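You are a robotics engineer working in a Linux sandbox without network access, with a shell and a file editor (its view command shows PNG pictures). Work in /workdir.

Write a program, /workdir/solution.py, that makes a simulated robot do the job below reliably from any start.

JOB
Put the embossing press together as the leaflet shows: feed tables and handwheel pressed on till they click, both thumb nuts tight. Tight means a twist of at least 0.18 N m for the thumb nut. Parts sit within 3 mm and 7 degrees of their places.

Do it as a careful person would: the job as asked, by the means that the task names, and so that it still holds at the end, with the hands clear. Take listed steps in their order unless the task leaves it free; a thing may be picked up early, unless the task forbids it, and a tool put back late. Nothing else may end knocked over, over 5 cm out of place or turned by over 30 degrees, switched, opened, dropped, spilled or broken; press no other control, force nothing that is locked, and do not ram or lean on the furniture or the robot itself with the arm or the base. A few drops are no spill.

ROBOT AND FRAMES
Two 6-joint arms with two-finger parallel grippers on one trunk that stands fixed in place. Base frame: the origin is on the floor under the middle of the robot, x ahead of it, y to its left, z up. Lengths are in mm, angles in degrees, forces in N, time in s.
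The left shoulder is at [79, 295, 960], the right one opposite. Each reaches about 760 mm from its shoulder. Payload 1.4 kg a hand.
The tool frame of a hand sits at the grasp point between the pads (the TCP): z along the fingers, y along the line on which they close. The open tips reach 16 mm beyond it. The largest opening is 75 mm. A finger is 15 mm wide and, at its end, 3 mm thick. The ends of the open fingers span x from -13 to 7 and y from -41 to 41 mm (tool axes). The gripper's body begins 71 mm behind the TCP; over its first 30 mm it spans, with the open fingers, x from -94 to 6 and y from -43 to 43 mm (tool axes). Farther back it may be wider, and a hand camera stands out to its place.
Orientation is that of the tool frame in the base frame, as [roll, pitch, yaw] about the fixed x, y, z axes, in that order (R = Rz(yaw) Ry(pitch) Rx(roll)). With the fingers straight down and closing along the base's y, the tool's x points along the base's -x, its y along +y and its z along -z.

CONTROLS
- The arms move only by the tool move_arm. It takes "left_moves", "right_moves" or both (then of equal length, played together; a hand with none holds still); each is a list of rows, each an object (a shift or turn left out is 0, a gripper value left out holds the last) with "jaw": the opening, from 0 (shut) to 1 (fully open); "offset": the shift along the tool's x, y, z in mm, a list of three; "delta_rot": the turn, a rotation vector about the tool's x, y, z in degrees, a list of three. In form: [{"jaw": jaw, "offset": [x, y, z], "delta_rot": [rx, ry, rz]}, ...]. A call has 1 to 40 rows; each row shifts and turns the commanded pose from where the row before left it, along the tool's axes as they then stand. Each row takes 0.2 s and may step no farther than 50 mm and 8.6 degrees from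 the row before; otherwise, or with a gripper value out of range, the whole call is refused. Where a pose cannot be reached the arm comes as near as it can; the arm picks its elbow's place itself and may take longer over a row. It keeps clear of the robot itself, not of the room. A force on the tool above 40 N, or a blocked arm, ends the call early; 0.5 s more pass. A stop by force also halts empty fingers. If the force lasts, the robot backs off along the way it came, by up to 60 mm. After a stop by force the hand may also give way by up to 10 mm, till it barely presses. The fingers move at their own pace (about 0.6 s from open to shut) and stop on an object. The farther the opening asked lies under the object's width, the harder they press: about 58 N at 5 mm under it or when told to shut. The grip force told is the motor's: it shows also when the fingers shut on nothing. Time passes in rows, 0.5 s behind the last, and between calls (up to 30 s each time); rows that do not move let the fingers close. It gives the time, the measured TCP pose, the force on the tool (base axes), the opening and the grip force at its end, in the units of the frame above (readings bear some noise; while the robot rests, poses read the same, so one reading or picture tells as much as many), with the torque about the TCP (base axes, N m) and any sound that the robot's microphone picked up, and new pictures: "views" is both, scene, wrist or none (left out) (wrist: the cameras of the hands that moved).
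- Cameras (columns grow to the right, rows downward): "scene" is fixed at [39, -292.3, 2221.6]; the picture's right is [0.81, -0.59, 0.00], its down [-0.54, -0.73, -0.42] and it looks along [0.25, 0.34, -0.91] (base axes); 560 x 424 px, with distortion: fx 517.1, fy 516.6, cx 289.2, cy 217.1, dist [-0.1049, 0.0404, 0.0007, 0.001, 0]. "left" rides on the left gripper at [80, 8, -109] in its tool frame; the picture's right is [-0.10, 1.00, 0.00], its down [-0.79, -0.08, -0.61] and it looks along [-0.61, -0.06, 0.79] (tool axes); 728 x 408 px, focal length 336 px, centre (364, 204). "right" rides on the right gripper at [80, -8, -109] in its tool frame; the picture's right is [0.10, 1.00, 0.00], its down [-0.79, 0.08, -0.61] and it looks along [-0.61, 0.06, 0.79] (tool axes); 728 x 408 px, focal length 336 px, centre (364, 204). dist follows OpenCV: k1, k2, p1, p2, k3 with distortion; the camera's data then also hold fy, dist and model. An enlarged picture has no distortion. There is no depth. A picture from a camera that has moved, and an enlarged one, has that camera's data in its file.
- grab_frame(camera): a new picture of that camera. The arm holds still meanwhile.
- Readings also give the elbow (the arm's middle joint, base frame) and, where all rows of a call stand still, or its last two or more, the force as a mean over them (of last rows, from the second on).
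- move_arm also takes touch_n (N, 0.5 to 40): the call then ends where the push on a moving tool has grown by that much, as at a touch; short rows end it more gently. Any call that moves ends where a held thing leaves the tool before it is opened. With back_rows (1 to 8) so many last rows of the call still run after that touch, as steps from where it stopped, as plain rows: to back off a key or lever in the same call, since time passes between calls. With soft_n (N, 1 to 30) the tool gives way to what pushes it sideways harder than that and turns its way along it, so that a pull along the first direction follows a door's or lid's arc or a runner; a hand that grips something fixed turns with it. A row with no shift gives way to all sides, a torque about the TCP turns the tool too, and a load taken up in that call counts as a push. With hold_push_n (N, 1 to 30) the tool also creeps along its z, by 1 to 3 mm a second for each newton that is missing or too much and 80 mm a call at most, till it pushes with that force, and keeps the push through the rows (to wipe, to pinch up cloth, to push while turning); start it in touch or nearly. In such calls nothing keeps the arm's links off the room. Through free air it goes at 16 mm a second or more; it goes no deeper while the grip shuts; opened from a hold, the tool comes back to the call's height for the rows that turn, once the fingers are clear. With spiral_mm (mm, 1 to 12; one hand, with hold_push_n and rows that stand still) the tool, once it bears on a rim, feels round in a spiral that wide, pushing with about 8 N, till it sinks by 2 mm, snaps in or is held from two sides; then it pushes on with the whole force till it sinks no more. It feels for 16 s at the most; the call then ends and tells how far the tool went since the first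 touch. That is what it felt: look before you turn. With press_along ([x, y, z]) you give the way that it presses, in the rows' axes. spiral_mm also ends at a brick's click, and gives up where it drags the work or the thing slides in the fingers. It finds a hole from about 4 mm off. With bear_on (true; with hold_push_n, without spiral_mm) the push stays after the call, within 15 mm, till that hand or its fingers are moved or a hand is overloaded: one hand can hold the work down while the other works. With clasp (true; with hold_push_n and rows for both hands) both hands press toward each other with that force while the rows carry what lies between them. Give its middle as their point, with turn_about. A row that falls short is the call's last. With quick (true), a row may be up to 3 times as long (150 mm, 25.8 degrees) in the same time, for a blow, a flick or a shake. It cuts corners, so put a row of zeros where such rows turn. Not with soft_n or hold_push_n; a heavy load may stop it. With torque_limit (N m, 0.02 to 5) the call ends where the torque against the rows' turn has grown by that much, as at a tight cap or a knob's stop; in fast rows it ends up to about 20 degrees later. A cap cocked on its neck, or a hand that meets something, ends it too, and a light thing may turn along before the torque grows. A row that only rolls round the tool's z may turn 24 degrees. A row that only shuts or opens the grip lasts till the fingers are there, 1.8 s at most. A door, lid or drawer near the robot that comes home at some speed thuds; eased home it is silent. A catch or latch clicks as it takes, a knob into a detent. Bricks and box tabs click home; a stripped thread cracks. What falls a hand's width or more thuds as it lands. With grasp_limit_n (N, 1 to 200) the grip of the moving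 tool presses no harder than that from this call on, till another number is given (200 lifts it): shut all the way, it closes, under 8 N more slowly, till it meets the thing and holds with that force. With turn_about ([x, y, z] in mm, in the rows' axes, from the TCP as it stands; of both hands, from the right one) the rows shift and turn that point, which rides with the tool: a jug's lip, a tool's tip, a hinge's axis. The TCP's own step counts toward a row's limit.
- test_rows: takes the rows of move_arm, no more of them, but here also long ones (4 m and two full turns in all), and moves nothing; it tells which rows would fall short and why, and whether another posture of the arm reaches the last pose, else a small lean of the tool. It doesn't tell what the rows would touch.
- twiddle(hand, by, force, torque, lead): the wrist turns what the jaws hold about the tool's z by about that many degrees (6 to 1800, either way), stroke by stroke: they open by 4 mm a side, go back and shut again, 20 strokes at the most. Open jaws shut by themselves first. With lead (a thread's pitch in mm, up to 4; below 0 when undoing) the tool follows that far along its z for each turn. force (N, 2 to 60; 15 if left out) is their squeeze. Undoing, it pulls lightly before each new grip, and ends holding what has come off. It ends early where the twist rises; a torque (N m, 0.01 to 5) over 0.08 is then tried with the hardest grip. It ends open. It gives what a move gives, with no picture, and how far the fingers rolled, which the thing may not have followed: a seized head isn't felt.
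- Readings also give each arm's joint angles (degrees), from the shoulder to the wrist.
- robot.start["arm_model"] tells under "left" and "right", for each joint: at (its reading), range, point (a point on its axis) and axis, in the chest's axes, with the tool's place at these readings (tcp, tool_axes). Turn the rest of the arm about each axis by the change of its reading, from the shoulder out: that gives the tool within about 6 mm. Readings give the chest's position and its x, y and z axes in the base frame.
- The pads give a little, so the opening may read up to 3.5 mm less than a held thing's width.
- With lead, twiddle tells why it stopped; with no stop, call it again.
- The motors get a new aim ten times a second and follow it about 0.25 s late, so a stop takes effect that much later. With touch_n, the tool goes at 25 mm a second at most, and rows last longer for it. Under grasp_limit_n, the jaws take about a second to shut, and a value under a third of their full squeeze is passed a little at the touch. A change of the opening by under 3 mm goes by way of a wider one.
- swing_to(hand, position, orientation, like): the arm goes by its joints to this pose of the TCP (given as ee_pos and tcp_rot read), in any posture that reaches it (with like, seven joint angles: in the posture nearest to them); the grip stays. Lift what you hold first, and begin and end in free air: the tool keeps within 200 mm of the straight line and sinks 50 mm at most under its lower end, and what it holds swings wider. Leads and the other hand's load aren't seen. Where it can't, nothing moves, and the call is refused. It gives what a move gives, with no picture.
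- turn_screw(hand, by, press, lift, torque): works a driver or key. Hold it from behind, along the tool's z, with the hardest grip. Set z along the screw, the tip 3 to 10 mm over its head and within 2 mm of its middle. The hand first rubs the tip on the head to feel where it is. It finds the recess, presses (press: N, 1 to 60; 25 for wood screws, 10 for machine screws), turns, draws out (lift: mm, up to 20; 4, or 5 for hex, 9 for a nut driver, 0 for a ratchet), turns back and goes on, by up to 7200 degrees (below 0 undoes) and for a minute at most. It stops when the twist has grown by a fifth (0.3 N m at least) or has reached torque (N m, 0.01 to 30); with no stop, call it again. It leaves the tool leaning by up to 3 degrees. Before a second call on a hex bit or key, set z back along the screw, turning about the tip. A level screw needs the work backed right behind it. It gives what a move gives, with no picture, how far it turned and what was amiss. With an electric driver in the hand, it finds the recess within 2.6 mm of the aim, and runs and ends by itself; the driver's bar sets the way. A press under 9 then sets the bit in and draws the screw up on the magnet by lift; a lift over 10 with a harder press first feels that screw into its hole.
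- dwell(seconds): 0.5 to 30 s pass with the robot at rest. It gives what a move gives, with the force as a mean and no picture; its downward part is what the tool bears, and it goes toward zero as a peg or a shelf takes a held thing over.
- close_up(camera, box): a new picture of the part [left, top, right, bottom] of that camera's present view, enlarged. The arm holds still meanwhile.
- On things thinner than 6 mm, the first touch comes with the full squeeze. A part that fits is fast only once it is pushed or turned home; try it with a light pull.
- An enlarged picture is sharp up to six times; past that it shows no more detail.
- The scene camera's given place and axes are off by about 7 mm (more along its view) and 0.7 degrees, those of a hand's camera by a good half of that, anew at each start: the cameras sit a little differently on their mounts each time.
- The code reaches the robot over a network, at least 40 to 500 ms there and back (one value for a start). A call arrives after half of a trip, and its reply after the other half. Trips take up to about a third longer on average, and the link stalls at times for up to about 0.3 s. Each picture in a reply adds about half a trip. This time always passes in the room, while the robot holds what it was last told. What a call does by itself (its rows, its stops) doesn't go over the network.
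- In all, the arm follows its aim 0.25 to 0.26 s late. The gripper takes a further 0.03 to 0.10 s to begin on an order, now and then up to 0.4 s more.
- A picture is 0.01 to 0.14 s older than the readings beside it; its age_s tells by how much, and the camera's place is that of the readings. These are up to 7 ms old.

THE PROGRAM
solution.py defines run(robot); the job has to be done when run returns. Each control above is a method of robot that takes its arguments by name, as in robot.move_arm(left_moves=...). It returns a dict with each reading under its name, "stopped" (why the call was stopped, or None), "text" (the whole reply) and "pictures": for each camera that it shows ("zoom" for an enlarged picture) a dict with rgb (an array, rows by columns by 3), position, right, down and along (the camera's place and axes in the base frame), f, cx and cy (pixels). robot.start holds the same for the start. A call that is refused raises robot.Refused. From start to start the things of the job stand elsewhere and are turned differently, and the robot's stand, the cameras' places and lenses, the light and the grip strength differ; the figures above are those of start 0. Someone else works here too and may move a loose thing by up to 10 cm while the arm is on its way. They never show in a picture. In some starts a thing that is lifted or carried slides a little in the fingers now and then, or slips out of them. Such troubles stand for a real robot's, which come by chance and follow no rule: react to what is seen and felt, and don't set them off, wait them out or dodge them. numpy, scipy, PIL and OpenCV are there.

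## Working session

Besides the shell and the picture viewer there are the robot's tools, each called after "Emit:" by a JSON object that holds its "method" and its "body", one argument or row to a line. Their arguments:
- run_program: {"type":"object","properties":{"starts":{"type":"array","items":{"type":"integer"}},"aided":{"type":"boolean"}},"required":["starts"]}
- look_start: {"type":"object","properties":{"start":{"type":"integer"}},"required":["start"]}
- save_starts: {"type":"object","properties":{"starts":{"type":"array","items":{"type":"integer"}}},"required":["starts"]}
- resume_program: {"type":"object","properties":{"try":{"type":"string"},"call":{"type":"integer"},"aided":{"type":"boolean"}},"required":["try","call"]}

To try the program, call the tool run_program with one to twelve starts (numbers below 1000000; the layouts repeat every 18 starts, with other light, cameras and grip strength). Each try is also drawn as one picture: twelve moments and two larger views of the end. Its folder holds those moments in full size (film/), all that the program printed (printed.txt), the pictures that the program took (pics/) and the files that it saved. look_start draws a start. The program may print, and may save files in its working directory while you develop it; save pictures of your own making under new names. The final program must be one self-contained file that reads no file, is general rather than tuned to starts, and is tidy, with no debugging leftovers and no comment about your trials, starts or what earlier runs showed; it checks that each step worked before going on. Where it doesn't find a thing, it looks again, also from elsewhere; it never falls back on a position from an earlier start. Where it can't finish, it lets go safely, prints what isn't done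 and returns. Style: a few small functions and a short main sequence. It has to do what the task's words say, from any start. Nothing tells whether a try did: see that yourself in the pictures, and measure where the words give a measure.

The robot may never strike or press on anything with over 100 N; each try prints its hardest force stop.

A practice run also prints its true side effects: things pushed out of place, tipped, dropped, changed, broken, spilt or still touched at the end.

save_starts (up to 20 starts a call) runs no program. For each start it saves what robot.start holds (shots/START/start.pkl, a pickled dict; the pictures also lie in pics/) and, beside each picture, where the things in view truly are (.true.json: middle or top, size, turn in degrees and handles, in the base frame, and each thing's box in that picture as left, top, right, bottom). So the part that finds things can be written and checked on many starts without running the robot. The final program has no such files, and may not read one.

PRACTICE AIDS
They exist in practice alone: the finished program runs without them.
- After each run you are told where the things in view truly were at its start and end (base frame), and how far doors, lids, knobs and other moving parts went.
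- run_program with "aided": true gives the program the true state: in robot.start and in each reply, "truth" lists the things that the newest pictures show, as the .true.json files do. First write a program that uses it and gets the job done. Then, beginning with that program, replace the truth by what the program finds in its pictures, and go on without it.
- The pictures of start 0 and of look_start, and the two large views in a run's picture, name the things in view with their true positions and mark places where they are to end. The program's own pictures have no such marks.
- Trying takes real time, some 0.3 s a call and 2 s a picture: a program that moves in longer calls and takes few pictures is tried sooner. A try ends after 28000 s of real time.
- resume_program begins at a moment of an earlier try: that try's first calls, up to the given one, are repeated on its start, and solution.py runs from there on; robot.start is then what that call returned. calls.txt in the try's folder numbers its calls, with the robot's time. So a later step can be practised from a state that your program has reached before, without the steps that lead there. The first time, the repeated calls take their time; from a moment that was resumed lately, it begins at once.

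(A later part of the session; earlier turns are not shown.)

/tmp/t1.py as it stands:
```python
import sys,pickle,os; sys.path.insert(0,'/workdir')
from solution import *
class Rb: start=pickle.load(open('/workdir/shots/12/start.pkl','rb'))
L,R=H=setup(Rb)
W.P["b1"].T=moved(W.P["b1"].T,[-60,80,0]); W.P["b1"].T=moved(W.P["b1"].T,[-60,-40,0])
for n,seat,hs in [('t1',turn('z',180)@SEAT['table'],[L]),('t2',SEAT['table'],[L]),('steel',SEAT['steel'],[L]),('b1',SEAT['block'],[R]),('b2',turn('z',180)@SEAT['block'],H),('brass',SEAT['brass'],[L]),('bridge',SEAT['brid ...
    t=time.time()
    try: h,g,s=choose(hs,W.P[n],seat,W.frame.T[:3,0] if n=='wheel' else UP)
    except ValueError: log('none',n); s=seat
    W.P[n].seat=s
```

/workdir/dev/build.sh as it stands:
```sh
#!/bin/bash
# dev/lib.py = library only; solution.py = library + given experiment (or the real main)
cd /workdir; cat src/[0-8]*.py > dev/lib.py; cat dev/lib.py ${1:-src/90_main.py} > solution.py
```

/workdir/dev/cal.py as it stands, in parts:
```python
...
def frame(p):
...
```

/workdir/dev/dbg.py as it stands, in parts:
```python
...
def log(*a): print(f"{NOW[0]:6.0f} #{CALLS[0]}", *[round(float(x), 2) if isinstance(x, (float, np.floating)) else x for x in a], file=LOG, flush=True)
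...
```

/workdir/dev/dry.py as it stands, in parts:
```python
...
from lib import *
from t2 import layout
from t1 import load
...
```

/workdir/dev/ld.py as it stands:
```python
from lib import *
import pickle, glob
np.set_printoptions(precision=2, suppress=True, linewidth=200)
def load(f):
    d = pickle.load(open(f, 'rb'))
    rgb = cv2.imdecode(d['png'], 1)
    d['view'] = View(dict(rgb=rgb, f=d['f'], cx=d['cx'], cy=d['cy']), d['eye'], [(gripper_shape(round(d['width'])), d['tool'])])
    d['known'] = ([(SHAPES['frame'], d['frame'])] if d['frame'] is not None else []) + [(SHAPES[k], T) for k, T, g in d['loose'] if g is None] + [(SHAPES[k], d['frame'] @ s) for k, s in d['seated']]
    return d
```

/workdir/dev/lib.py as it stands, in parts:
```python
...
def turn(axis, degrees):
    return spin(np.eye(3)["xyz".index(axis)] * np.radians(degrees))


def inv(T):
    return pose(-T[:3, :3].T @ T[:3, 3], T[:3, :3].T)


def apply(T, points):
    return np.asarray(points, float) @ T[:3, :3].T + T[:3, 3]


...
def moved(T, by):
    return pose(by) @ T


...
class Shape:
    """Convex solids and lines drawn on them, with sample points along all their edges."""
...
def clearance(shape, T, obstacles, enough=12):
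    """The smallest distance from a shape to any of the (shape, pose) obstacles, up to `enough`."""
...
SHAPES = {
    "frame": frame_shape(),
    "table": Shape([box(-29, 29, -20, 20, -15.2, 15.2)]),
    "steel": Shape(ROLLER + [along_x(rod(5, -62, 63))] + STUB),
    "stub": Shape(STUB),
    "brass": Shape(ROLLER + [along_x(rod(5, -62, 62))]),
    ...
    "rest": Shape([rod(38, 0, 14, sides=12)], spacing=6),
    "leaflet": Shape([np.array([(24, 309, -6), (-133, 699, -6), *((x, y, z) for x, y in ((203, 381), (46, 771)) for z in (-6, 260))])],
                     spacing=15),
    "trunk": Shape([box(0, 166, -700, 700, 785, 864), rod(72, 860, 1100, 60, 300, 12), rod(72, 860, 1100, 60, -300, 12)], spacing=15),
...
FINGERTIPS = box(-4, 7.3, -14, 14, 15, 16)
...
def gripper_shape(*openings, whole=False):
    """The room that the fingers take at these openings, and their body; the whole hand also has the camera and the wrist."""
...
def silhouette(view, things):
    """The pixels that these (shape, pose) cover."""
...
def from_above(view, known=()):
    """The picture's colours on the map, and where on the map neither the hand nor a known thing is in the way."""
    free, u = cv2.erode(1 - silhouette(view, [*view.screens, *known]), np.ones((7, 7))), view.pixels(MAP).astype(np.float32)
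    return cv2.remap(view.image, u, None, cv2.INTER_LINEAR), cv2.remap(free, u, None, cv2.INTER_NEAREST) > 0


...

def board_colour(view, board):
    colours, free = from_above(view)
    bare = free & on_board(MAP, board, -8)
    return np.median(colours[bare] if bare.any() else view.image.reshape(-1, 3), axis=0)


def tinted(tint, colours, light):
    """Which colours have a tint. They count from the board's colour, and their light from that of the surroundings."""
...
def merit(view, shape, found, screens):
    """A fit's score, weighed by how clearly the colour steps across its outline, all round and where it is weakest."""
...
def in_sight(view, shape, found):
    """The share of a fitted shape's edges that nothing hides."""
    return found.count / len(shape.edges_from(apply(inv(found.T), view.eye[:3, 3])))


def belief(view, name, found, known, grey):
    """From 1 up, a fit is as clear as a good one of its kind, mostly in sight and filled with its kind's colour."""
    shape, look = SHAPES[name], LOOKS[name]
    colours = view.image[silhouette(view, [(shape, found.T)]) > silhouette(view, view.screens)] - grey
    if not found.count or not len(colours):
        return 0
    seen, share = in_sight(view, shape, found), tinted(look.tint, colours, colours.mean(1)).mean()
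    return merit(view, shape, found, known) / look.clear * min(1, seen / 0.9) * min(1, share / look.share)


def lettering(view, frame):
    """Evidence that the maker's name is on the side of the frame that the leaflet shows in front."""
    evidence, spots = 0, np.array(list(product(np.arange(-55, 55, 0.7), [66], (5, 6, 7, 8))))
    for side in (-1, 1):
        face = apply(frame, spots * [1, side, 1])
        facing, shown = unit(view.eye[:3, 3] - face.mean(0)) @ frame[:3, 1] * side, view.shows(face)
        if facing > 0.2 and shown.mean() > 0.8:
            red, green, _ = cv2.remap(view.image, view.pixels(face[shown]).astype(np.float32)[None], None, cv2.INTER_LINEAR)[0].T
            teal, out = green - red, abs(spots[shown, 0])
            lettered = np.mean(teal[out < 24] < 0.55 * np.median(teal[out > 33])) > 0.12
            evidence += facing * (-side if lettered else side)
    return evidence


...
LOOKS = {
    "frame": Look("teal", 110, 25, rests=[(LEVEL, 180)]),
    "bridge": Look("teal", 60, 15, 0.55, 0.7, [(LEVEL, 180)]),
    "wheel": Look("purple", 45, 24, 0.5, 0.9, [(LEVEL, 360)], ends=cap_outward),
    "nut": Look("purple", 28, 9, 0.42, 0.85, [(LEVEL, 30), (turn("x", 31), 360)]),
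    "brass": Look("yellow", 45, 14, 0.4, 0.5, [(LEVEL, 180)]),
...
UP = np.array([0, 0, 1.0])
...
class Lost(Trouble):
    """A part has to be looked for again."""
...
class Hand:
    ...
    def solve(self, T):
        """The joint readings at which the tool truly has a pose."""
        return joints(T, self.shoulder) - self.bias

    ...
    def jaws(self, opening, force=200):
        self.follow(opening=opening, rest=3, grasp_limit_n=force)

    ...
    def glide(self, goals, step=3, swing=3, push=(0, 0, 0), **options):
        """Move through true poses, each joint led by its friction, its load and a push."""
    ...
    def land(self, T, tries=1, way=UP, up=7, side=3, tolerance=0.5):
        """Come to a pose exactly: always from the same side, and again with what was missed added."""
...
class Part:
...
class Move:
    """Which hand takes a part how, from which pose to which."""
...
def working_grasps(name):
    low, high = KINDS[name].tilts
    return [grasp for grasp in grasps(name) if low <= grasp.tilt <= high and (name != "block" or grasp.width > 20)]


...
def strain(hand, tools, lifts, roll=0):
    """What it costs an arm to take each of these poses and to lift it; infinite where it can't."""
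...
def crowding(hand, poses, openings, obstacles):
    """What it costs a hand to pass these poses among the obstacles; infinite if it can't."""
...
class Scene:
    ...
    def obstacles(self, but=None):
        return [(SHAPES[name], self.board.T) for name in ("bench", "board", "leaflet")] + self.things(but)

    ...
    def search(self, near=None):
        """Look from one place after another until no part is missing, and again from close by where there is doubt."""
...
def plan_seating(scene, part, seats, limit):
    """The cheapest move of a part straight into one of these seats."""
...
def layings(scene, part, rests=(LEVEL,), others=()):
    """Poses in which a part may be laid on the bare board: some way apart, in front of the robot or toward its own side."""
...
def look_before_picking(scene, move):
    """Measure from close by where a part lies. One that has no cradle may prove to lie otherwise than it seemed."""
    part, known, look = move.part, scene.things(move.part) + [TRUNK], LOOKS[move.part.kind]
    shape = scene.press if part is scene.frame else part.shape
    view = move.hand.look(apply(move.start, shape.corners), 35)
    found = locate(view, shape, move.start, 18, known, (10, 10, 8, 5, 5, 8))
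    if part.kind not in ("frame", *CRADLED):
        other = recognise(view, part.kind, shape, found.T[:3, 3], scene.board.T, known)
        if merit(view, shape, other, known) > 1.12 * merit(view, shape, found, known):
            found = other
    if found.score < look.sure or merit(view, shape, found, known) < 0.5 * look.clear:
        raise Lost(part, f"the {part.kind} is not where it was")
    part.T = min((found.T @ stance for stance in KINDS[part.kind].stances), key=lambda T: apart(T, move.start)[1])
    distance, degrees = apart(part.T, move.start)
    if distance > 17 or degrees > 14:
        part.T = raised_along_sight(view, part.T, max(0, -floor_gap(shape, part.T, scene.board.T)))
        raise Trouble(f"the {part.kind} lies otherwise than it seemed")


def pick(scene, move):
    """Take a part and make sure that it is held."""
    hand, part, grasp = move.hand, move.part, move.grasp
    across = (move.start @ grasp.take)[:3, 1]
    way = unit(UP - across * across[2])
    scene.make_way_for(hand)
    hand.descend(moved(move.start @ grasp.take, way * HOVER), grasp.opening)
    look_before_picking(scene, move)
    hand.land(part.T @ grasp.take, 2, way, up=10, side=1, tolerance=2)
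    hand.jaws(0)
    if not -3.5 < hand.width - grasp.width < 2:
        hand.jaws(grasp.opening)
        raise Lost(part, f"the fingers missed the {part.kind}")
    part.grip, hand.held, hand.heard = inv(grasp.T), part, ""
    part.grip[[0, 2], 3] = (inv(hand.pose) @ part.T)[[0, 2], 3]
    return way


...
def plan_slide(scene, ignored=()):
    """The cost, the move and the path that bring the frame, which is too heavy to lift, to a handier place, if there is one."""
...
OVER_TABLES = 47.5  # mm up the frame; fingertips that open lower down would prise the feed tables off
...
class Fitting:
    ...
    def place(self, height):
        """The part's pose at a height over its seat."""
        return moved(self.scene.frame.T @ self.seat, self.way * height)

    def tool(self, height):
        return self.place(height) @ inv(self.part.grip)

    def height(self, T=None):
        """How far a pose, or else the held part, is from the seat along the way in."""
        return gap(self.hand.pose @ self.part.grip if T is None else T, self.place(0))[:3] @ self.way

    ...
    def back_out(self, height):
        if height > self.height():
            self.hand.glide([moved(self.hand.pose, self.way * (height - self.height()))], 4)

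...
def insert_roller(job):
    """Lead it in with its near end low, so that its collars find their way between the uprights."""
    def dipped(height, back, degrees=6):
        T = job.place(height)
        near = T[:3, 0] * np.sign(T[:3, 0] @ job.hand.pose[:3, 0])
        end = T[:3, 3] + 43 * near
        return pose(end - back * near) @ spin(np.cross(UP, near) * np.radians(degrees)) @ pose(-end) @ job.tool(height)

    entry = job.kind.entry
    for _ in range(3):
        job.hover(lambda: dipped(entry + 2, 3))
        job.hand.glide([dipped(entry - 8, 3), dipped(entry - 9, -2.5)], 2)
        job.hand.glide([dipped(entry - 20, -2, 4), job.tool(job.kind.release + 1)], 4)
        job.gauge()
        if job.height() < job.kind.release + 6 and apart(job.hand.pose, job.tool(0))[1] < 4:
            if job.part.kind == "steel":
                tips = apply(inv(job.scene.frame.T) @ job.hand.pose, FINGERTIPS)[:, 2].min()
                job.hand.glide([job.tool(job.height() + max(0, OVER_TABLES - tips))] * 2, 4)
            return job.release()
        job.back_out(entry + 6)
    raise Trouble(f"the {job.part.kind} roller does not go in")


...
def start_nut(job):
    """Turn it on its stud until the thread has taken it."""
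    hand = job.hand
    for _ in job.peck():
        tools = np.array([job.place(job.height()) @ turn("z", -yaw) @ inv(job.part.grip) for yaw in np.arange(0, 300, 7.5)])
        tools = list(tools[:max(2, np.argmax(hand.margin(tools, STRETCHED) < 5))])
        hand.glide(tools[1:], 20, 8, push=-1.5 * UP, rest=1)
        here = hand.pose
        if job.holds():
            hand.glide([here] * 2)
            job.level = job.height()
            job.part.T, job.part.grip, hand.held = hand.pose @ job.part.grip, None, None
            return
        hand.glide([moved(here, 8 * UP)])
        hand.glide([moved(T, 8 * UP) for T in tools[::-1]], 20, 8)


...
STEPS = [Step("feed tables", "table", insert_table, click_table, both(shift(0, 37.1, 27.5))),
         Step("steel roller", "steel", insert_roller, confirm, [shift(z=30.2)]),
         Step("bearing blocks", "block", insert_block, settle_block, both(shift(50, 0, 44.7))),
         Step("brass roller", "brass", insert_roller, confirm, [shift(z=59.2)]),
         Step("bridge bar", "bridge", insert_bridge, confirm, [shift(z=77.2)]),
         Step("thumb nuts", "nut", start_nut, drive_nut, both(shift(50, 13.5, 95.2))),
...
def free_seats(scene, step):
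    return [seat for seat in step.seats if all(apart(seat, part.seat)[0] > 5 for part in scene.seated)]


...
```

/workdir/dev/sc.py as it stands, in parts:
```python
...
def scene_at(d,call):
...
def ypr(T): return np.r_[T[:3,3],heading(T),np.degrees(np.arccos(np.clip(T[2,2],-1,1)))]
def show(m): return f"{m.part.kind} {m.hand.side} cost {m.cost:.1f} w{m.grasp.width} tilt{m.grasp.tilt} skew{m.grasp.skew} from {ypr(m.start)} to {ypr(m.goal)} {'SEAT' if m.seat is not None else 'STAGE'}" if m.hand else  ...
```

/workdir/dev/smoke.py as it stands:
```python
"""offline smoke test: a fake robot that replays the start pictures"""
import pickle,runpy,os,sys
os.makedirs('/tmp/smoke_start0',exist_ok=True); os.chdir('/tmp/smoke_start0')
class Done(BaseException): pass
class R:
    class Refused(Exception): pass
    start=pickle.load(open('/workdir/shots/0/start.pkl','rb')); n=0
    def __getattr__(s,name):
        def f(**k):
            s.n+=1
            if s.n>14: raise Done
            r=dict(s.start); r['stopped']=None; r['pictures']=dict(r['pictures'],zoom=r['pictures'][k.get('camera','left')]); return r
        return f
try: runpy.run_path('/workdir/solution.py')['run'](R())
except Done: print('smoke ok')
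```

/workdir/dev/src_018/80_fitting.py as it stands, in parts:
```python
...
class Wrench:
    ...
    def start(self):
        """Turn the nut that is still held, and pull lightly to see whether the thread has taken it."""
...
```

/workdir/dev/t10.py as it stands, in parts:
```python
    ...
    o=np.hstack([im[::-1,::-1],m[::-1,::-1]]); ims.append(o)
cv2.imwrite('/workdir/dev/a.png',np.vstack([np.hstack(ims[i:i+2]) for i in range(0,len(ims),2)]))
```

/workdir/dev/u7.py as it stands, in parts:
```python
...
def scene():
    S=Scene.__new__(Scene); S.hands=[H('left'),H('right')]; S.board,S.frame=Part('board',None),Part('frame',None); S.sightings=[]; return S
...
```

```bash
cd /workdir; cat > /tmp/ed4.py <<'E'
import sys; sys.path.insert(0,'/workdir/dev'); from ed import *
cut('''def belief(view''','''def lettering(''','''def filling(view, name, T, grey):
    """How well a thing's place in the picture is filled with its kind's colour, up to 1."""
    look = LOOKS[name]
    colours = view.image[silhouette(view, [(SHAPES[name], T)]) > silhouette(view, view.screens)] - grey
    return min(1, tinted(look.tint, colours, colours.mean(1)).mean() / look.share) if len(colours) else 0


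def belief(view, name, found, known, grey):
    """From 1 up, a fit is as clear as a good one of its kind, mostly in sight and filled with its kind's colour."""
    if not found.count:
        return 0
    clear, seen = merit(view, SHAPES[name], found, known) / LOOKS[name].clear, in_sight(view, SHAPES[name], found)
    return clear * min(1, seen / 0.9) * filling(view, name, found.T, grey)


''')
sub('''def board_colour(view, board):
    colours, free = from_above(view)''','''def board_colour(view, board, known=()):
    colours, free = from_above(view, known)''')
sub('''    if distance > 17 or degrees > 14:
''','''    if distance > 17 or degrees > 14:
        if filling(view, part.kind, part.T, board_colour(view, scene.board.T, [(shape, part.T)])) < 0.45:
            raise Lost(part, f"the {part.kind} is not where it was")
''')
sub('''    hand.land(part.T @ grasp.take, 2, way, up=10, side=1, tolerance=2)
    hand.jaws(0)
''','''    try:
        hand.land(part.T @ grasp.take, 2, way, up=10, side=1, tolerance=2)
    except Trouble as trouble:
        raise Lost(part, trouble) from trouble
    hand.jaws(0)
''')
sub('''                tips = apply(inv(job.scene.frame.T) @ job.hand.pose, FINGERTIPS)[:, 2].min()
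                job.hand.glide([job.tool(job.height() + max(0, OVER_TABLES - tips))] * 2, 4)
''','''                job.hand.glide([job.tool(job.height())] * 2)
                tips = apply(inv(job.scene.frame.T) @ job.hand.pose, FINGERTIPS)[:, 2].min()
                job.back_out(job.height() + OVER_TABLES - tips)
''')
sub('''        tools = np.array([job.place(job.height()) @ turn("z", -yaw) @ inv(job.part.grip) for yaw in np.arange(0, 300, 7.5)])
''','''        on_stud = job.place(job.height())
        tools = np.array([on_stud @ turn("z", -yaw) @ inv(job.part.grip) for yaw in np.arange(0, 300, 7.5)])
''')
E
python3 /tmp/ed4.py; for s in 291 303; do python3 - $s <<'E'
import sys,glob,pickle,re
d='/workdir/runs/026_start'+sys.argv[1]
print(open(d+'/calls.txt').read()[:300]); 
E
done; ls runs/026_start303 | grep -v "^o"; grep "PICK\|plan_slide\|SEATED" runs/026_start303/log.txt | cut -c1-200 | head -30; echo; grep "PICK" runs/026_start291/log.txt | cut -c1-200
```

```text
1 3.6 s move_arm
2 4.6 s swing_to
3 8.6 s move_arm
4 9.7 s swing_to
5 10.0 s grab_frame
6 10.6 s grab_frame
7 11.1 s close_up
8 15.3 s move_arm
9 16.3 s swing_to
10 16.6 s close_up
11 20.3 s move_arm
12 21.3 s swing_to
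13 21.6 s close_up
14 26.4 s move_arm
15 27.3 s swing_to
16 31.6 s move_arm
17 32
1 4.0 s move_arm
2 5.0 s swing_to
3 6.5 s move_arm
4 7.5 s swing_to
5 7.7 s grab_frame
6 8.2 s grab_frame
7 8.6 s close_up
8 10.3 s close_up
9 14.3 s move_arm
10 15.3 s swing_to
11 15.5 s close_up
12 19.0 s move_arm
13 19.9 s swing_to
14 20.2 s close_up
15 25.4 s move_arm
16 26.4 s swing_to
17 30.4 
calls.txt
film
film.png
log.txt
pics
printed.txt
solution.py
   176 #120 plan_slide 0 [ 523.  -103.9  764.9  174.8    2.7] 7.73 frame right cost 4.5 w11.9 tilt0 skew0 from [ 523.  -103.9  764.9  174.8    2.7] to [449.  -95.5 767.7 -44.8   0. ] STAGE 3.2s
   176 #120 plan_slide 4 [ 523.  -103.9  764.9  174.8    2.7] 6.71 frame right cost 3.3 w11.9 tilt0 skew0 from [ 523.  -103.9  764.9  174.8    2.7] to [ 449.  -109.5  767.7  -44.8    0. ] STAGE 2.6s
   176 #120 PICK frame right cost 4.5 w11.9 tilt0 skew0 from [ 523.  -103.9  764.9  174.8    2.7] to [449.  -95.5 767.7 -44.8   0. ] STAGE
   218 #137 plan_slide 0 [445.7 -92.3 766.  -45.4   1.8] 6.9 frame right cost 0.1 w11.9 tilt0 skew0 from [445.7 -92.3 766.  -45.4   1.8] to [ 463.1 -123.4  767.7  -59.8    0. ] STAGE 2.6s
   218 #137 plan_slide 4 [445.7 -92.3 766.  -45.4   1.8] 5.6 frame right cost 0.1 w11.9 tilt0 skew0 from [445.7 -92.3 766.  -45.4   1.8] to [ 435.1 -123.5  767.7  -44.8    0. ] STAGE 2.4s
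   218 #137 PICK frame right cost 0.1 w11.9 tilt0 skew0 from [445.7 -92.3 766.  -45.4   1.8] to [ 463.1 -123.4  767.7  -59.8    0. ] STAGE
   249 #154 plan_slide 0 [ 465.4 -120.7  766.4  -59.9    1.8] 3.89 None 1.3s
   249 #154 plan_slide 4 [ 465.4 -120.7  766.4  -59.9    1.8] 3.89 None 1.1s
   249 #154 PICK table right cost 1.7 w58 tilt-10 skew0 from [340.2 -46.  783.  140.7   1.6] to [ 498.  -102.9  793.8  120.1    1.8] SEAT
   268 #165 PICK table right cost 2.2 w58 tilt-10 skew0 from [319.2 120.6 781.2   2.   10.2] to [ 497.4 -102.7  793.1  -59.9    1.9] SEAT
   323 #197 SEATED table
   323 #197 PICK table right cost 3.2 w40 tilt-20 skew0 from [331.2 -65.8 783.4 110.1   2.1] to [ 436.2 -141.6  795.   -59.5    1.9] SEAT
   366 #222 SEATED table
   366 #222 plan_slide 0 [ 468.1 -125.3  765.8  -59.8    1.5] 3.34 frame right cost 0.4 w11.9 tilt-10 skew0 from [ 468.1 -125.3  765.8  -59.8    1.5] to [449.  -81.5 767.6 -74.8   0. ] STAGE 1.6s
   366 #222 plan_slide 4 [ 468.1 -125.3  765.8  -59.8    1.5] 1.29 frame right cost 0.3 w11.9 tilt-10 skew0 from [ 468.1 -125.3  765.8  -59.8    1.5] to [365.  -81.7 767.6 -59.8   0. ] STAGE 0.9s
   366 #222 PICK frame right cost 0.4 w11.9 tilt-10 skew0 from [ 468.1 -125.3  765.8  -59.8    1.5] to [449.  -81.5 767.6 -74.8   0. ] STAGE
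   397 #240 plan_slide 0 [442.  -82.5 766.  -75.5   2. ] 1.04 None 0.9s
   397 #240 plan_slide 4 [442.  -82.5 766.  -75.5   2. ] 1.04 None 0.8s
   397 #240 PICK steel right cost 4.5 w28 tilt-10 skew0 from [439.9 100.6 781.8 -91.4  15.7] to [442.7 -83.3 796.2 -75.5   2. ] SEAT
   445 #268 SEATED steel
   445 #268 PICK block right cost 3.7 w21 tilt-10 skew0 from [ 341.9 -139.4  776.3  -71.1    2.4] to [ 455.8 -133.2  810.   -75.4    2.1] SEAT
   465 #280 PICK block right cost 3.9 w21 tilt-10 skew0 from [ 352.3 -154.1  776.2  -71.5    1.7] to [ 455.6 -133.3  809.   -75.5    1.9] SEAT
   516 #313 SEATED block
   516 #313 PICK block right cost 7.2 w20 tilt20 skew0 from [ 392.7 -383.   772.4   63.2   41.1] to [ 354.4 -213.8  776.   -30.4    0. ] STAGE
   557 #330 PICK block right cost 3.5 w21 tilt-10 skew0 from [ 354.4 -213.8  776.   -30.4    0. ] to [431.6 -34.9 813.2 -75.4   1.8] SEAT
   606 #360 SEATED block
   606 #360 PICK brass left cost 3.7 w28 tilt-30 skew0 from [503.   99.  782.5 -90.3   2.3] to [443.3 -84.6 823.8 -75.2   1.8] SEAT
   661 #394 SEATED brass
   661 #394 PICK bridge right cost 0.6 w43.8 tilt0 skew0 from [ 514.6 -284.7  780.2  -90.2    1.9] to [445.2 -87.6 848.1 104.7   0.5] SEAT
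   714 #422 SEATED bridge

   196 #132 PICK nut right cost 16.4 w27 tilt-30 skew0 from [ 607.  -146.8  775.    -2.     0.2] to [435.7  20.1 775.   47.7   0. ] STAGE
   238 #149 PICK frame right cost 5.6 w11.9 tilt-40 skew0 from [580.4 -40.4 766.4   2.7   1.9] to [ 508.2 -102.2  765.8  -90.2    0. ] STAGE
   275 #167 PICK table right cost 3.1 w40 tilt-20 skew0 from [412.8 105.9 780.6  43.2   0.7] to [ 468.9 -100.3  794.6   89.2    0.7] SEAT
   321 #192 PICK table right cost 3.9 w40 tilt-20 skew0 from [398.2 -64.4 780.7  -6.2   0.7] to [ 542.1 -100.8  795.6   89.1    0.7] SEAT
   374 #222 PICK frame right cost 0.3 w11.9 tilt-10 skew0 from [504.9 -99.6 769.3 -90.9   0.7] to [ 424.2 -101.8  765.8  -75.2    0. ] STAGE
   404 #239 PICK steel left cost 5.0 w28 tilt-20 skew0 from [503.9 143.9 779.8 -89.7   2.7] to [ 424.3 -102.1  797.4  -75.3    0.5] SEAT
   461 #270 PICK block right cost 3.4 w21 tilt0 skew0 from [ 410.9 -377.9  768.4  170.3    1.5] to [ 435.6 -154.9  816.6  -75.9    0.4] SEAT
   520 #303 PICK block right cost 18.4 w21 tilt-40 skew0 from [ 560.7 -346.3  769.3 -112.    28.7] to [ 412.6 -243.8  774.2  -75.3    0. ] STAGE
   564 #320 PICK block right cost 3.3 w21 tilt0 skew0 from [ 412.6 -243.8  774.2  -75.3    0. ] to [411.4 -53.7 811.6 -75.3   0.5] SEAT
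   612 #350 PICK brass left cost 7.7 w28 tilt-20 skew0 from [568.4 143.3 779.8 -89.9   2.9] to [ 424.  -102.9  827.   -75.2   11.6] SEAT
   665 #379 PICK bridge right cost 7.1 w43.8 tilt10 skew20 from [ 577.2 -242.4  776.9   90.3    0.3] to [ 424.5 -106.4  850.3  104.3    0.2] SEAT
   713 #404 PICK nut right cost 1.1 w27 tilt0 skew0 from [ 374.9 -316.2  769.4 -175.     3.3] to [ 450.2 -150.5  862.9  -75.7    0.5] SEAT
  1001 #513 PICK nut right cost 1.5 w27 tilt0 skew0 from [435.7  20.1 775.  -42.3   0. ] to [398.  -59.9 863.3 -45.7   0.6] SEAT
  1359 #653 PICK wheel right cost 1.0 w47 tilt10 skew0 from [ 497.8 -294.4  788.6  -90.5    1.1] to [ 440.3 -176.8  797.7  -76.1    0.8] SEAT
```

```bash
cd /workdir/dev; cat > w7.py <<'E'
from ld import *
import sys,re
for d in sorted(glob.glob('/workdir/runs/026_start*')):
    fs=sorted(glob.glob(d+'/o*.pkl')); B=pickle.load(open(fs[-1],'rb'))['board']; out=[]
    for f in fs:
        D=pickle.load(open(f,'rb')); c=clearance(gripper_shape(75,whole=True),D['tool'],[(SHAPES['leaflet'],B)],60)
        if c<45: out.append((f[-14:-4].split('/')[-1],round(c),D['tool'][:3,3].round().tolist()))
    seen=set(); print(d[-3:],[o for o in out if not (tuple(o[2]) in seen or seen.add(tuple(o[2])))])
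E
python3 w7.py; head -60 ../runs/026_start303/log.txt | grep -v "recognise\|plausible" | cut -c1-190
```

```text
289 [('00_l_brass', 37, [450.0, 233.0, 829.0])]
290 [('81_l_steel', 41, [544.0, 148.0, 829.0]), ('09_l_brass', 36, [592.0, 167.0, 824.0])]
291 [('32_l_brass', 22, [566.0, 146.0, 831.0])]
292 [('09_l_brass', 21, [469.0, 142.0, 829.0])]
293 [('10_l_brass', 32, [465.0, 264.0, 830.0])]
294 [('78_l_brass', 35, [472.0, 244.0, 829.0])]
296 [('99_l_brass', 36, [451.0, 242.0, 830.0])]
297 [('87_l_steel', 40, [462.0, 95.0, 831.0]), ('12_l_brass', 19, [525.0, 92.0, 830.0])]
300 [('66_l_brass', 37, [412.0, 203.0, 829.0])]
301 [('96_l_brass', 34, [520.0, 193.0, 829.0])]
303 [('19_l_brass', 19, [503.0, 92.0, 832.0])]
304 []
     8 #5 look left o001_wide [-38.8   5.8  84.1  80.8  -0.8 -38.7]
     8 #5 board 0.55 283 [ 442.8 -106.5  766.6   -0.8    1.5] true[445.0, -100.0, 765.0] y-90.0 t0 err[-2.2 -6.6 -1.4]
     8 #5    learn left [ 0.  -0.1 -0.1  0.4 -1.2  0.2] board [446.  -97.4 765.9  -0.6   0. ] frame False
     8 #6 look left o002_wide [-38.8   5.8  84.1  80.8  -0.8 -38.7]
    15 #11 locate frame 30 0.72 1600 moved [ 1.1 -1.8  2.6 -0.3 -0.3 -0.2] true[528.0, -113.0, 813.0] y175.0 t2 err[ 2.2 -1.2  4. ] o005_l_frame 0.3s
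    15 #11    lettering 0
    15 #11    learn left [ 0.   0.3  0.  -0.3 -1.2  0.5] board [ 448.2 -101.1  765.7   -0.9    0. ] frame [ 532.7 -116.8  766.4  174.2    0.9]
    20 #14 locate frame 30 0.71 1502 moved [ 1.9  1.9  2.9 -0.5 -0.3  0.5] true[528.0, -113.0, 813.0] y175.0 t2 err[ 6.7 -1.9  4.3] o006_l_frame 0.3s
    20 #14    lettering 0.48
    20 #14    learn left [-0.   0.3  0.1 -0.4 -1.5 -0.7] board [453.2 -97.6 765.3   0.3   0. ] frame [ 534.8 -114.5  766.7  175.6    1.1]
    31 #19 look right o007_wide [21.8 -2.4 94.5 78.4  0.1 21.9]
    31 #19 board 0.58 297 [436.1 -78.1 770.2   0.1   3.1] true[445.0, -100.0, 765.0] y-90.0 t0 err[-8.9 21.7  2.2]
    31 #19    learn right [-1.3  0.3  0.3 -0.5 -0.6  1. ] board [444.7 -90.3 764.4  -1.    0. ] frame [ 532.5 -107.8  767.7  174.7    1. ]
    36 #22 locate frame 30 0.78 1626 moved [-2.6 -7.1 -7.8  1.3  1.9 -0.1] true[528.0, -113.0, 813.0] y175.0 t2 err[ 2.2 -2.1 -5.9] o008_l_frame 0.3s
    36 #22    lettering 0
    36 #22    learn right [-0.1 -0.6  0.3 -0.   0.5  1.4] board [442.5 -93.2 764.9  -0.3   0. ] frame [ 527.3 -112.1  766.5  175.1    1.8]
    40 #25 locate frame 30 0.76 1558 moved [-0.3 -1.9 -0.   0.5  0.5 -0.1] true[528.0, -113.0, 813.0] y175.0 t2 err[-0.7 -1.1  1.2] o009_l_frame 0.3s
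    40 #25    lettering 0.25
    40 #25    learn right [ 0.1 -0.6  0.4 -0.1  0.7  1.5] board [442.5 -92.6 764.8  -0.1   0. ] frame [ 527.  -111.8  766.5  175.2    2. ]
    40 #25 survey discord 4.08
    40 #25 TROUBLE the press frame was not made out | survey < watched
    57 #32 look left o010_wide [-40.4  14.8  72.2  82.8  -1.7 -65.4]
    57 #32 board 0.39 207 [449.3 -98.3 760.8  -0.    4.1] true[445.0, -100.0, 765.0] y-90.0 t0 err[ 4.4  1.5 -7.2]
    60 #35 look left o011_wide [-47.   22.   69.4  69.3  -3.  -71.5]
    60 #35 board 0.47 195 [445.4 -80.8 760.6  -2.1   7.6] true[445.0, -100.0, 765.0] y-90.0 t0 err[ 0.5 18.8 -7.3]
    60 #35    learn left [ 0.  -0.6 -0.3  3.2 -3.1  1.2] board [448.7 -60.5 765.4  -0.6   0. ] frame False
    60 #36 look left o012_wide [-47.   22.   69.4  69.3  -3.  -71.5]
    66 #40 locate frame 30 0.73 1528 moved [ 1.8 -3.7  3.5 -0.2 -0.1  0.3] true[528.0, -113.0, 813.0] y175.0 t2 err[-0.6 21.2  1. ] o014_l_frame 0.3s
    66 #40    lettering 0
    66 #40    learn left [ 0.  -0.1 -0.1  1.5 -2.8  1. ] board [455.4 -74.5 765.5   0.1   0. ] frame [532.8 -98.5 766.2 174.7   2.1]
    70 #43 locate frame 30 0.72 1550 moved [-0.9 -1.   0.7 -0.3 -0.2 -0.1] true[528.0, -113.0, 813.0] y175.0 t2 err[ 4.  13.4  1.1] o015_l_frame 0.3s
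    70 #43    lettering 0.43
    70 #43    learn left [ 0.  -0.1 -0.1  1.5 -3.2  0.3] board [457.3 -72.  765.5   0.9   0. ] frame [533.8 -97.  766.2 175.5   2. ]
    82 #48 look right o016_wide [17.8  5.3 85.7 78.9 -0.6 -7.1]
    82 #48 board 0.52 233 [435.6 -80.4 775.3   0.7   3.4] true[445.0, -100.0, 765.0] y-90.0 t0 err[-9.4 19.4  7.3]
    82 #48    learn right [-0.4  1.3  0.8 -2.3 -1.8  1.9] board [446.7 -70.4 765.7  -0.7   0. ] frame [524.5 -99.3 766.8 174.3   2.5]
    86 #51 locate frame 30 0.76 1610 moved [  4.3   1.2 -16.7   0.6   1.9   0.6] true[528.0, -113.0, 813.0] y175.0 t2 err[  1.2  14.7 -16.7] o017_l_frame 0.3s
    86 #51    lettering 0
    86 #51    learn right [ 0.2 -0.5  0.8 -0.6 -0.4  2.5] board [442.4 -81.6 766.8  -0.1   0. ] frame [ 523.3 -104.1  765.   174.6    2.6]
    90 #54 locate frame 30 0.75 1584 moved [-0.3 -0.1 -1.1  0.3  0.4  0.1] true[528.0, -113.0, 813.0] y175.0 t2 err[-4.7  8.6 -2. ] o018_l_frame 0.3s
    90 #54    lettering 0
    90 #54    learn right [ 0.3 -0.6  0.8 -0.5 -0.3  2.4] board [442.  -81.5 766.8   0.2   0. ] frame [ 523.  -103.9  764.9  174.8    2.7]
    90 #54 survey discord 3.92
   105 #59 look left o019_wide [-35.4   6.5  92.8  69.5   1.5 -35.9]
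```

View /workdir/runs/026_start303/film.png

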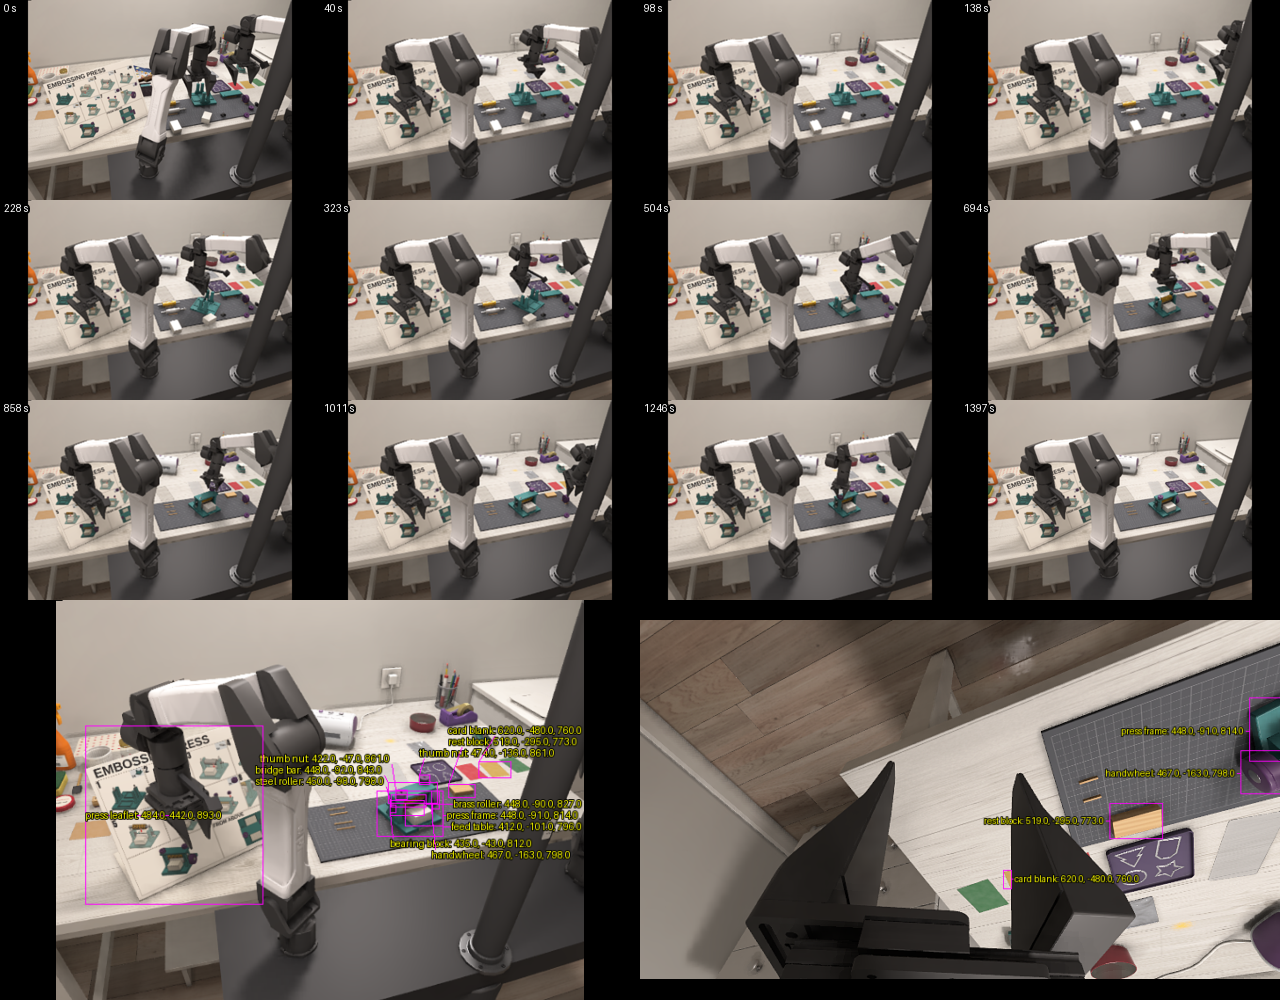

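```bash
cd /workdir/dev; cat ../src/[0-9]*.py > lib.py; cat > w8.py <<'E'
from sc import *
import lib
old=SHAPES['leaflet']; new=Shape([old.solids[0]+[-5,-15,0]],spacing=15)
for d in sorted(glob.glob('/workdir/runs/02[56]_start*')):
    L=open(d+'/log.txt').read().splitlines()
    for kind,k in (('steel',1),('brass',3)):
        P=[l for l in L if 'PICK '+kind in l]
        if not P: continue
        c=int(re.search(r'#(\d+)',P[0])[1]); S=scene_at(d.split('/')[-1],c); p=[p for p in S.loose if p.kind==kind][0]; out=[]
        for SHAPES['leaflet'] in (old,new):
            m=plan_seating(S,p,STEPS[k].seats,np.inf)
            out.append(f"{m.hand.side} {m.cost:.1f} t{m.grasp.tilt} room {clearance(gripper_shape(42,whole=True),m.start@m.grasp.take,[(old,S.board.T)],60):.0f}" if m.hand else 'none')
        if out[0]!=out[1] or 'room' in out[0] and int(out[0].split()[-1])<25: print(d[-3:],kind,*out,sep=' | ')
E
python3 w8.py
```

```text
270 | brass | left 0.7 t-10 room 24 | left 0.7 t-10 room 24
274 | brass | left 1.4 t-10 room 13 | left 1.6 t-10 room 21
275 | brass | left 0.7 t-10 room 17 | left 0.7 t-10 room 17
277 | brass | left 0.8 t-10 room 18 | left 0.8 t-10 room 18
280 | brass | left 0.9 t-10 room 19 | left 0.9 t-10 room 19
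281 | brass | left 1.0 t-10 room 24 | left 1.0 t-10 room 24
284 | brass | left 1.5 t-10 room 16 | left 1.8 t-10 room 24
286 | brass | left 4.4 t-20 room 12 | left 4.4 t-20 room 12
287 | brass | left 2.1 t-20 room 7 | left 2.2 t-10 room 13
289 | brass | left 0.7 t-10 room 20 | left 0.7 t-10 room 20
290 | steel | left 5.4 t-30 room 24 | left 5.4 t-30 room 24
290 | brass | left 12.3 t-20 room 10 | left 12.3 t-20 room 10
291 | brass | left 7.6 t-20 room 7 | left 8.9 t-20 room 10
292 | brass | left 1.4 t-20 room 7 | left 2.9 t-10 room 23
293 | brass | left 0.7 t-10 room 18 | left 0.7 t-10 room 18
294 | brass | left 0.7 t-10 room 20 | left 0.7 t-10 room 20
296 | brass | left 0.8 t-10 room 24 | left 0.8 t-10 room 24
297 | brass | left 6.4 t-20 room 6 | left 9.9 t-20 room 9
300 | brass | left 0.7 t-10 room 22 | left 0.7 t-10 room 22
301 | brass | left 0.7 t-10 room 20 | left 0.7 t-10 room 20
303 | brass | left 3.7 t-30 room 6 | left 5.7 t-20 room 16
```

```bash
cd /workdir; cat > /tmp/ed5.py <<'E'
import sys; sys.path.insert(0,'/workdir/dev'); from ed import *
sub('''    "leaflet": Shape([np.array([(24, 309, -6), (-133, 699, -6), *((x, y, z) for x, y in ((203, 381), (46, 771)) for z in (-6, 260))])],
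                     spacing=15),''','''    "leaflet": Shape([np.array([(19, 294, -6), (-138, 684, -6), *((x, y, z) for x, y in ((198, 366), (41, 756)) for z in (-6, 260))])],
                     spacing=15),       # in the board's axes, with room to spare''')
E
python3 /tmp/ed5.py; bash dev/build.sh; python3 dev/smoke.py; cat src/[0-9]*.py > dev/lib.py; cmp solution.py dev/lib.py; python3 - <<'E'
import ast,re,builtins
s=open('/workdir/solution.py').read(); t=ast.parse(s)
defs=[n.name for n in ast.walk(t) if isinstance(n,(ast.FunctionDef,ast.ClassDef))]+[x.id for n in t.body if isinstance(n,ast.Assign) for tt in n.targets for x in ast.walk(tt) if isinstance(x,ast.Name)]+[a.asname or a.name for n in t.body if isinstance(n,(ast.Import,ast.ImportFrom)) for a in n.names]
print('unused',[d for d in defs if len(re.findall(r'\b'+d+r'\b',s))<2])
stored={n.id for n in ast.walk(t) if isinstance(n,ast.Name) and isinstance(n.ctx,ast.Store)}|{a.arg for a in ast.walk(t) if isinstance(a,ast.arg)}|set(defs)|set(dir(builtins))|{h.name for h in ast.walk(t) if isinstance(h,ast.ExceptHandler)}
print('undefined',{n.id for n in ast.walk(t) if isinstance(n,ast.Name)}-stored)
print(len(s.splitlines()),max(map(len,s.splitlines())), re.findall(r'open\(|pickle|truth',s))
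E
cd dev; (timeout 500 python3 dry.py 15 0 | tail -5) & (timeout 500 python3 dry.py 9 0.01 2 | tail -30); wait; cp -r ../src src_027
```

```text
smoke ok
unused []
undefined set()
1963 140 []
fra> tab tab ste blo blo> blo bra bri nut nut> nut whe The press is put together.
419 [True, True]
fra> fra> fra> tab tab>   (slip) ['put_down', 'glide', 'follow']
Trouble: the left arm: the part has slipped out.
tab> tab> Trouble: the left arm: force.
tab> tab> tab> tab> tab> tab> tab> tab> tab> tab> tab> tab> Not done: feed tables, steel roller, bearing blocks, brass roller, bridge bar, thumb nuts, handwheel.
343 [True, True]
```

```bash
cd /workdir/dev; sed 's/print(m.part.kind\[:3\]+.>.\*(m.seat is None),end=. .,flush=True)/print(show(m),ypr(scene.frame.T),flush=True); pickle.dump((scene.board.T,scene.frame.T,[(p.kind,p.T) for p in scene.loose],[(p.kind,p.seat) for p in scene.seated],[h.bias for h in scene.hands]),open("\/tmp\/dry.pkl","wb"))/; s/^from t2 import layout/from t2 import layout\nfrom sc import show,ypr,pickle/' dry.py > dry2.py; timeout 550 python3 dry2.py 9 0.01 2 | cut -c1-220; cat t2.py | head -30
```

```text
frame right cost 1.8 w11.9 tilt-10 skew0 from [ 530.   -112.    764.65 -177.      0.  ] to [ 522.   -72.   766.8 -105.     0. ] STAGE [ 530.   -112.    764.65 -177.      0.  ]
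frame right cost 1.1 w11.9 tilt-20 skew0 from [ 525.98  -70.09  764.5  -105.      0.  ] to [522.  -72.  766.8 -60.    0. ] STAGE [ 525.98  -70.09  764.5  -105.      0.  ]
frame right cost 1.0 w11.9 tilt-20 skew0 from [524.54 -70.3  764.5  -60.     0.  ] to [ 522.  -100.   766.8  -75.     0. ] STAGE [524.54 -70.3  764.5  -60.     0.  ]
table right cost 3.1 w40 tilt-20 skew0 from [ 417. -148.  781.   61.    0.] to [ 489.15 -107.7   792.    -75.      0.  ] SEAT [524.98 -98.1  764.5  -75.     0.  ]
table left cost 2.0 w58 tilt0 skew0 from [377. 135. 781. -93.   0.] to [ 357.    10.   781.2 -120.     0. ] STAGE [524.98 -98.1  764.5  -75.     0.  ]
  (slip) ['put_down', 'glide', 'follow']
Trouble: the left arm: the part has slipped out.
table left cost 2.0 w58 tilt0 skew0 from [377. 135. 781. -93.   0.] to [ 357.    10.   781.2 -120.     0. ] STAGE [524.98 -98.1  764.5  -75.     0.  ]
table left cost 3.6 w40 tilt0 skew0 from [ 357.    10.   781.2 -120.     0. ] to [357.   54.  781.2 -30.    0. ] STAGE [524.98 -98.1  764.5  -75.     0.  ]
Trouble: the left arm: force.
table left cost 2.0 w40 tilt0 skew0 from [357.  164.  781.2 -30.    0. ] to [357.   10.  781.2 -75.    0. ] STAGE [524.98 -98.1  764.5  -75.     0.  ]
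table left cost 3.4 w40 tilt0 skew0 from [357.   10.  781.2 -75.    0. ] to [357.   54.  781.2 -30.    0. ] STAGE [524.98 -98.1  764.5  -75.     0.  ]
table left cost 2.0 w40 tilt0 skew0 from [357.   54.  781.2 -30.    0. ] to [357.   10.  781.2 -75.    0. ] STAGE [524.98 -98.1  764.5  -75.     0.  ]
table left cost 3.4 w40 tilt0 skew0 from [357.   10.  781.2 -75.    0. ] to [357.   54.  781.2 -30.    0. ] STAGE [524.98 -98.1  764.5  -75.     0.  ]
table left cost 2.0 w40 tilt0 skew0 from [357.   54.  781.2 -30.    0. ] to [357.   10.  781.2 -75.    0. ] STAGE [524.98 -98.1  764.5  -75.     0.  ]
table left cost 3.4 w40 tilt0 skew0 from [357.   10.  781.2 -75.    0. ] to [357.   54.  781.2 -30.    0. ] STAGE [524.98 -98.1  764.5  -75.     0.  ]
table left cost 2.0 w40 tilt0 skew0 from [357.   54.  781.2 -30.    0. ] to [357.   10.  781.2 -75.    0. ] STAGE [524.98 -98.1  764.5  -75.     0.  ]
table left cost 3.4 w40 tilt0 skew0 from [357.   10.  781.2 -75.    0. ] to [357.   54.  781.2 -30.    0. ] STAGE [524.98 -98.1  764.5  -75.     0.  ]
table left cost 2.0 w40 tilt0 skew0 from [357.   54.  781.2 -30.    0. ] to [357.   10.  781.2 -75.    0. ] STAGE [524.98 -98.1  764.5  -75.     0.  ]
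table left cost 3.4 w40 tilt0 skew0 from [357.   10.  781.2 -75.    0. ] to [357.   54.  781.2 -30.    0. ] STAGE [524.98 -98.1  764.5  -75.     0.  ]
table left cost 2.0 w40 tilt0 skew0 from [357.   54.  781.2 -30.    0. ] to [357.   10.  781.2 -75.    0. ] STAGE [524.98 -98.1  764.5  -75.     0.  ]
table left cost 3.4 w40 tilt0 skew0 from [357.   10.  781.2 -75.    0. ] to [357.   54.  781.2 -30.    0. ] STAGE [524.98 -98.1  764.5  -75.     0.  ]
Not done: feed tables, steel roller, bearing blocks, brass roller, bridge bar, thumb nuts, handwheel.
343 [True, True]
"""offline: planner on true layouts"""
from t1 import *
NAMES={'press frame':'frame','steel roller':'steel','brass roller':'brass','bearing block':'block','bridge bar':'bridge','feed table':'table','thumb nut':'nut','handwheel':'wheel'}
def layout(s,rng):
    r,truth=load(s); P=[]
    B=[t['centre'] for t in truth if 'board' in t['name']]; bx,by=B[0][:2] if B else {2:(545,-50),3:(495,-50)}[s]
    for t in truth:
        k=NAMES.get(t['name'])
        if k in (None,'steel','brass','wheel'): continue
        R=turn('z',t['yaw'])
        if t['tilt']>=80: R=R@turn('y',90)
        elif k in('block','nut') and t['tilt']>5 and max(abs(t['centre'][0]-bx)-110,abs(t['centre'][1]-by)-285)>-8:
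            d=np.array([t['centre'][0]-bx,t['centre'][1]-by,0.]); d=np.sign(d)*((abs(d[0])-110>abs(d[1])-285)==np.array([1,0,2])); R=spin(np.cross(UP,d)*np.radians(t['tilt']))@R
        elif k=='block' and t['tilt']>25: R=R@turn('x' if t['tilt']<33 else 'y',t['tilt']*rng.choice([-1,1]))
        elif k=='nut' and t['tilt']>25: R=turn('z',rng.uniform(0,360))@turn('x',t['tilt'])
        elif k!='frame': R=turn('y',-t['tilt'])@R
        P.append(Part(k,pose(t['centre'])@R@pose(-SHAPES[k].middle)))
    B=[t['centre'] for t in truth if 'board' in t['name']]; bx,by=B[0][:2] if B else {2:(545,-50),3:(495,-50)}[s]
    for k,o in (('steel',(6,190,780)),('brass',(71,190,780)),('wheel',(-4,-245,790))): P.append(Part(k,shift(bx+o[0],by+o[1],o[2])@turn('z',-90)))
    F=[p for p in P if p.kind=='frame'][0]; P.remove(F)
    return [Hand(r,x) for x in ('left','right')],shift(bx,by,766),F.T,P
STEPS=[('table',shift(0,37.1,27.5)),('table',shift(0,-37.1,27.5)),('steel',shift(0,0,30.2)),('block',shift(50,0,44.7)),('block',shift(-50,0,44.7)),('brass',shift(0,0,59.2)),('bridge',shift(0,0,77.2)),('nut',shift(50,13.5,95.2)),('nut',shift(-50,-13.5,95.2)),('wheel',shift(75,0,30.2))]
def evaluate(H,B,F,P,clear=False):
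    P=list(P); seated=[]; out=[]; todo=list(STEPS)
    while todo:
        k=todo[0][0]; K=KINDS[k]; seats=[s for n,s in todo if n==k]; way=F[:3,:3]@K.way; m=Move()
        goals=np.array([F@s@S for s in seats for S in K.stances])
        for p in [p for p in P if p.kind==k]:
            obs=[(SHAPES[n],B) for n in ('bench','board','leaflet')]+[(SHAPES['frame'],F)]+seated+[(q.shape,q.T) for q in P if q is not p and (not clear or np.linalg.norm((q.T-F)[:2,3])>120)]
            n=plan_move(H,p,working_grasps(k),goals,0,[way*K.release,way*(K.release+12),way*(K.entry+14)],obs,min(m.cost,30),K.roll)
```

```bash
cd /workdir/dev; cat > w9.py <<'E'
from sc import *
B,F,Lo,Se,bias=pickle.load(open('/tmp/dry.pkl','rb'))
S=scene_at('026_start297',100)
for h,b in zip(S.hands,bias): h.bias=b
S.board.T,S.frame.T=B,F; S.loose=[Part(k,T) for k,T in Lo]; S.seated=[Part(k,None,seat=s) for k,s in Se]
p=[p for p in S.loose if p.kind=='table'][0]; seats=free_seats(S,STEPS[0]); print(ypr(p.T),[ypr(F@s) for s in seats])
print(show(plan_seating(S,p,seats,np.inf)))
h=S.hands[1]
for g in working_grasps('table'):
    P=F@seats[0]@g.T; lifts=[0*UP,12*UP,18.5*UP]; c=strain(h,P[None],lifts)[0]
    if c<np.inf: print(g.width,g.tilt,round(g.cost,1),round(c,1),round(crowding(h,[moved(P,l) for l in lifts],(g.width,g.width+12),S.obstacles(p)),1),h.solve(P).round())
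for p.T in layings(S,p): print(ypr(p.T),round(plan_seating(S,p,seats,np.inf).cost,1))
print(show(plan_slide(S)[1] or Move()))
E
python3 w9.py
```

```text
[357.   10.  781.2 -75.    0. ] [array([560.82, -88.5 , 792.  , -75.  ,   0.  ])]
none
58 -50 0.0 3.2 inf [ 25.  42. 104. -15.   7.   6.]
58 -40 0.0 2.0 inf [24. 44. 92.  4.  6.  7.]
58 -30 0.0 1.2 inf [24. 51. 75. 24.  4.  8.]
58 -20 0.0 0.8 inf [23. 61. 52. 47.  3.  8.]
58 -50 0.6 3.2 inf [ 25.  40. 107. -17.   8.   6.]
58 -40 0.6 2.0 inf [24. 43. 95.  3.  6.  7.]
58 -30 0.6 1.2 inf [24. 49. 79. 23.  4.  8.]
58 -20 0.6 0.5 inf [23. 58. 58. 44.  3.  8.]
58 -50 0.6 3.2 inf [ 25.  43. 102. -14.   7.   6.]
58 -40 0.6 2.0 inf [24. 46. 88.  6.  6.  7.]
58 -30 0.6 1.2 inf [24. 53. 71. 26.  4.  7.]
58 -20 0.6 2.4 inf [23. 65. 46. 50.  3.  8.]
[357.   10.  781.2 -75.    0. ] inf
[357.  164.  781.2 -75.    0. ] inf
[357.   76.  781.2 -75.    0. ] inf
[401.  -56.  781.2 -75.    0. ] inf
[ 401.  -144.   781.2  -75.     0. ] inf
[ 445.  -210.   781.2  -75.     0. ] inf
[357.  -12.  781.2 -30.    0. ] inf
[357.  164.  781.2 -30.    0. ] inf
[357.   54.  781.2 -30.    0. ] inf
[423.  -12.  781.2 -30.    0. ] inf
[ 379.  -144.   781.2  -30.     0. ] inf
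[ 423.  -188.   781.2  -30.     0. ] inf
[ 357.    10.   781.2 -120.     0. ] inf
[ 357.   164.   781.2 -120.     0. ] inf
[ 357.    76.   781.2 -120.     0. ] inf
[ 401.   -34.   781.2 -120.     0. ] inf
[ 379.  -122.   781.2 -120.     0. ] inf
[ 423.  -166.   781.2 -120.     0. ] inf
[357.   10.  781.2  15.    0. ] inf
[357.  164.  781.2  15.    0. ] inf
[357.   76.  781.2  15.    0. ] inf
[ 401.  -144.   781.2   15.     0. ] inf
[401.  -78.  781.2  15.    0. ] inf
[ 423.  -276.   781.2   15.     0. ] inf
frame right cost 1.0 w11.9 tilt-20 skew0 from [524.98 -98.1  764.5  -75.     0.  ] to [452.  -86.  766.8 -75.    0. ] STAGE
```

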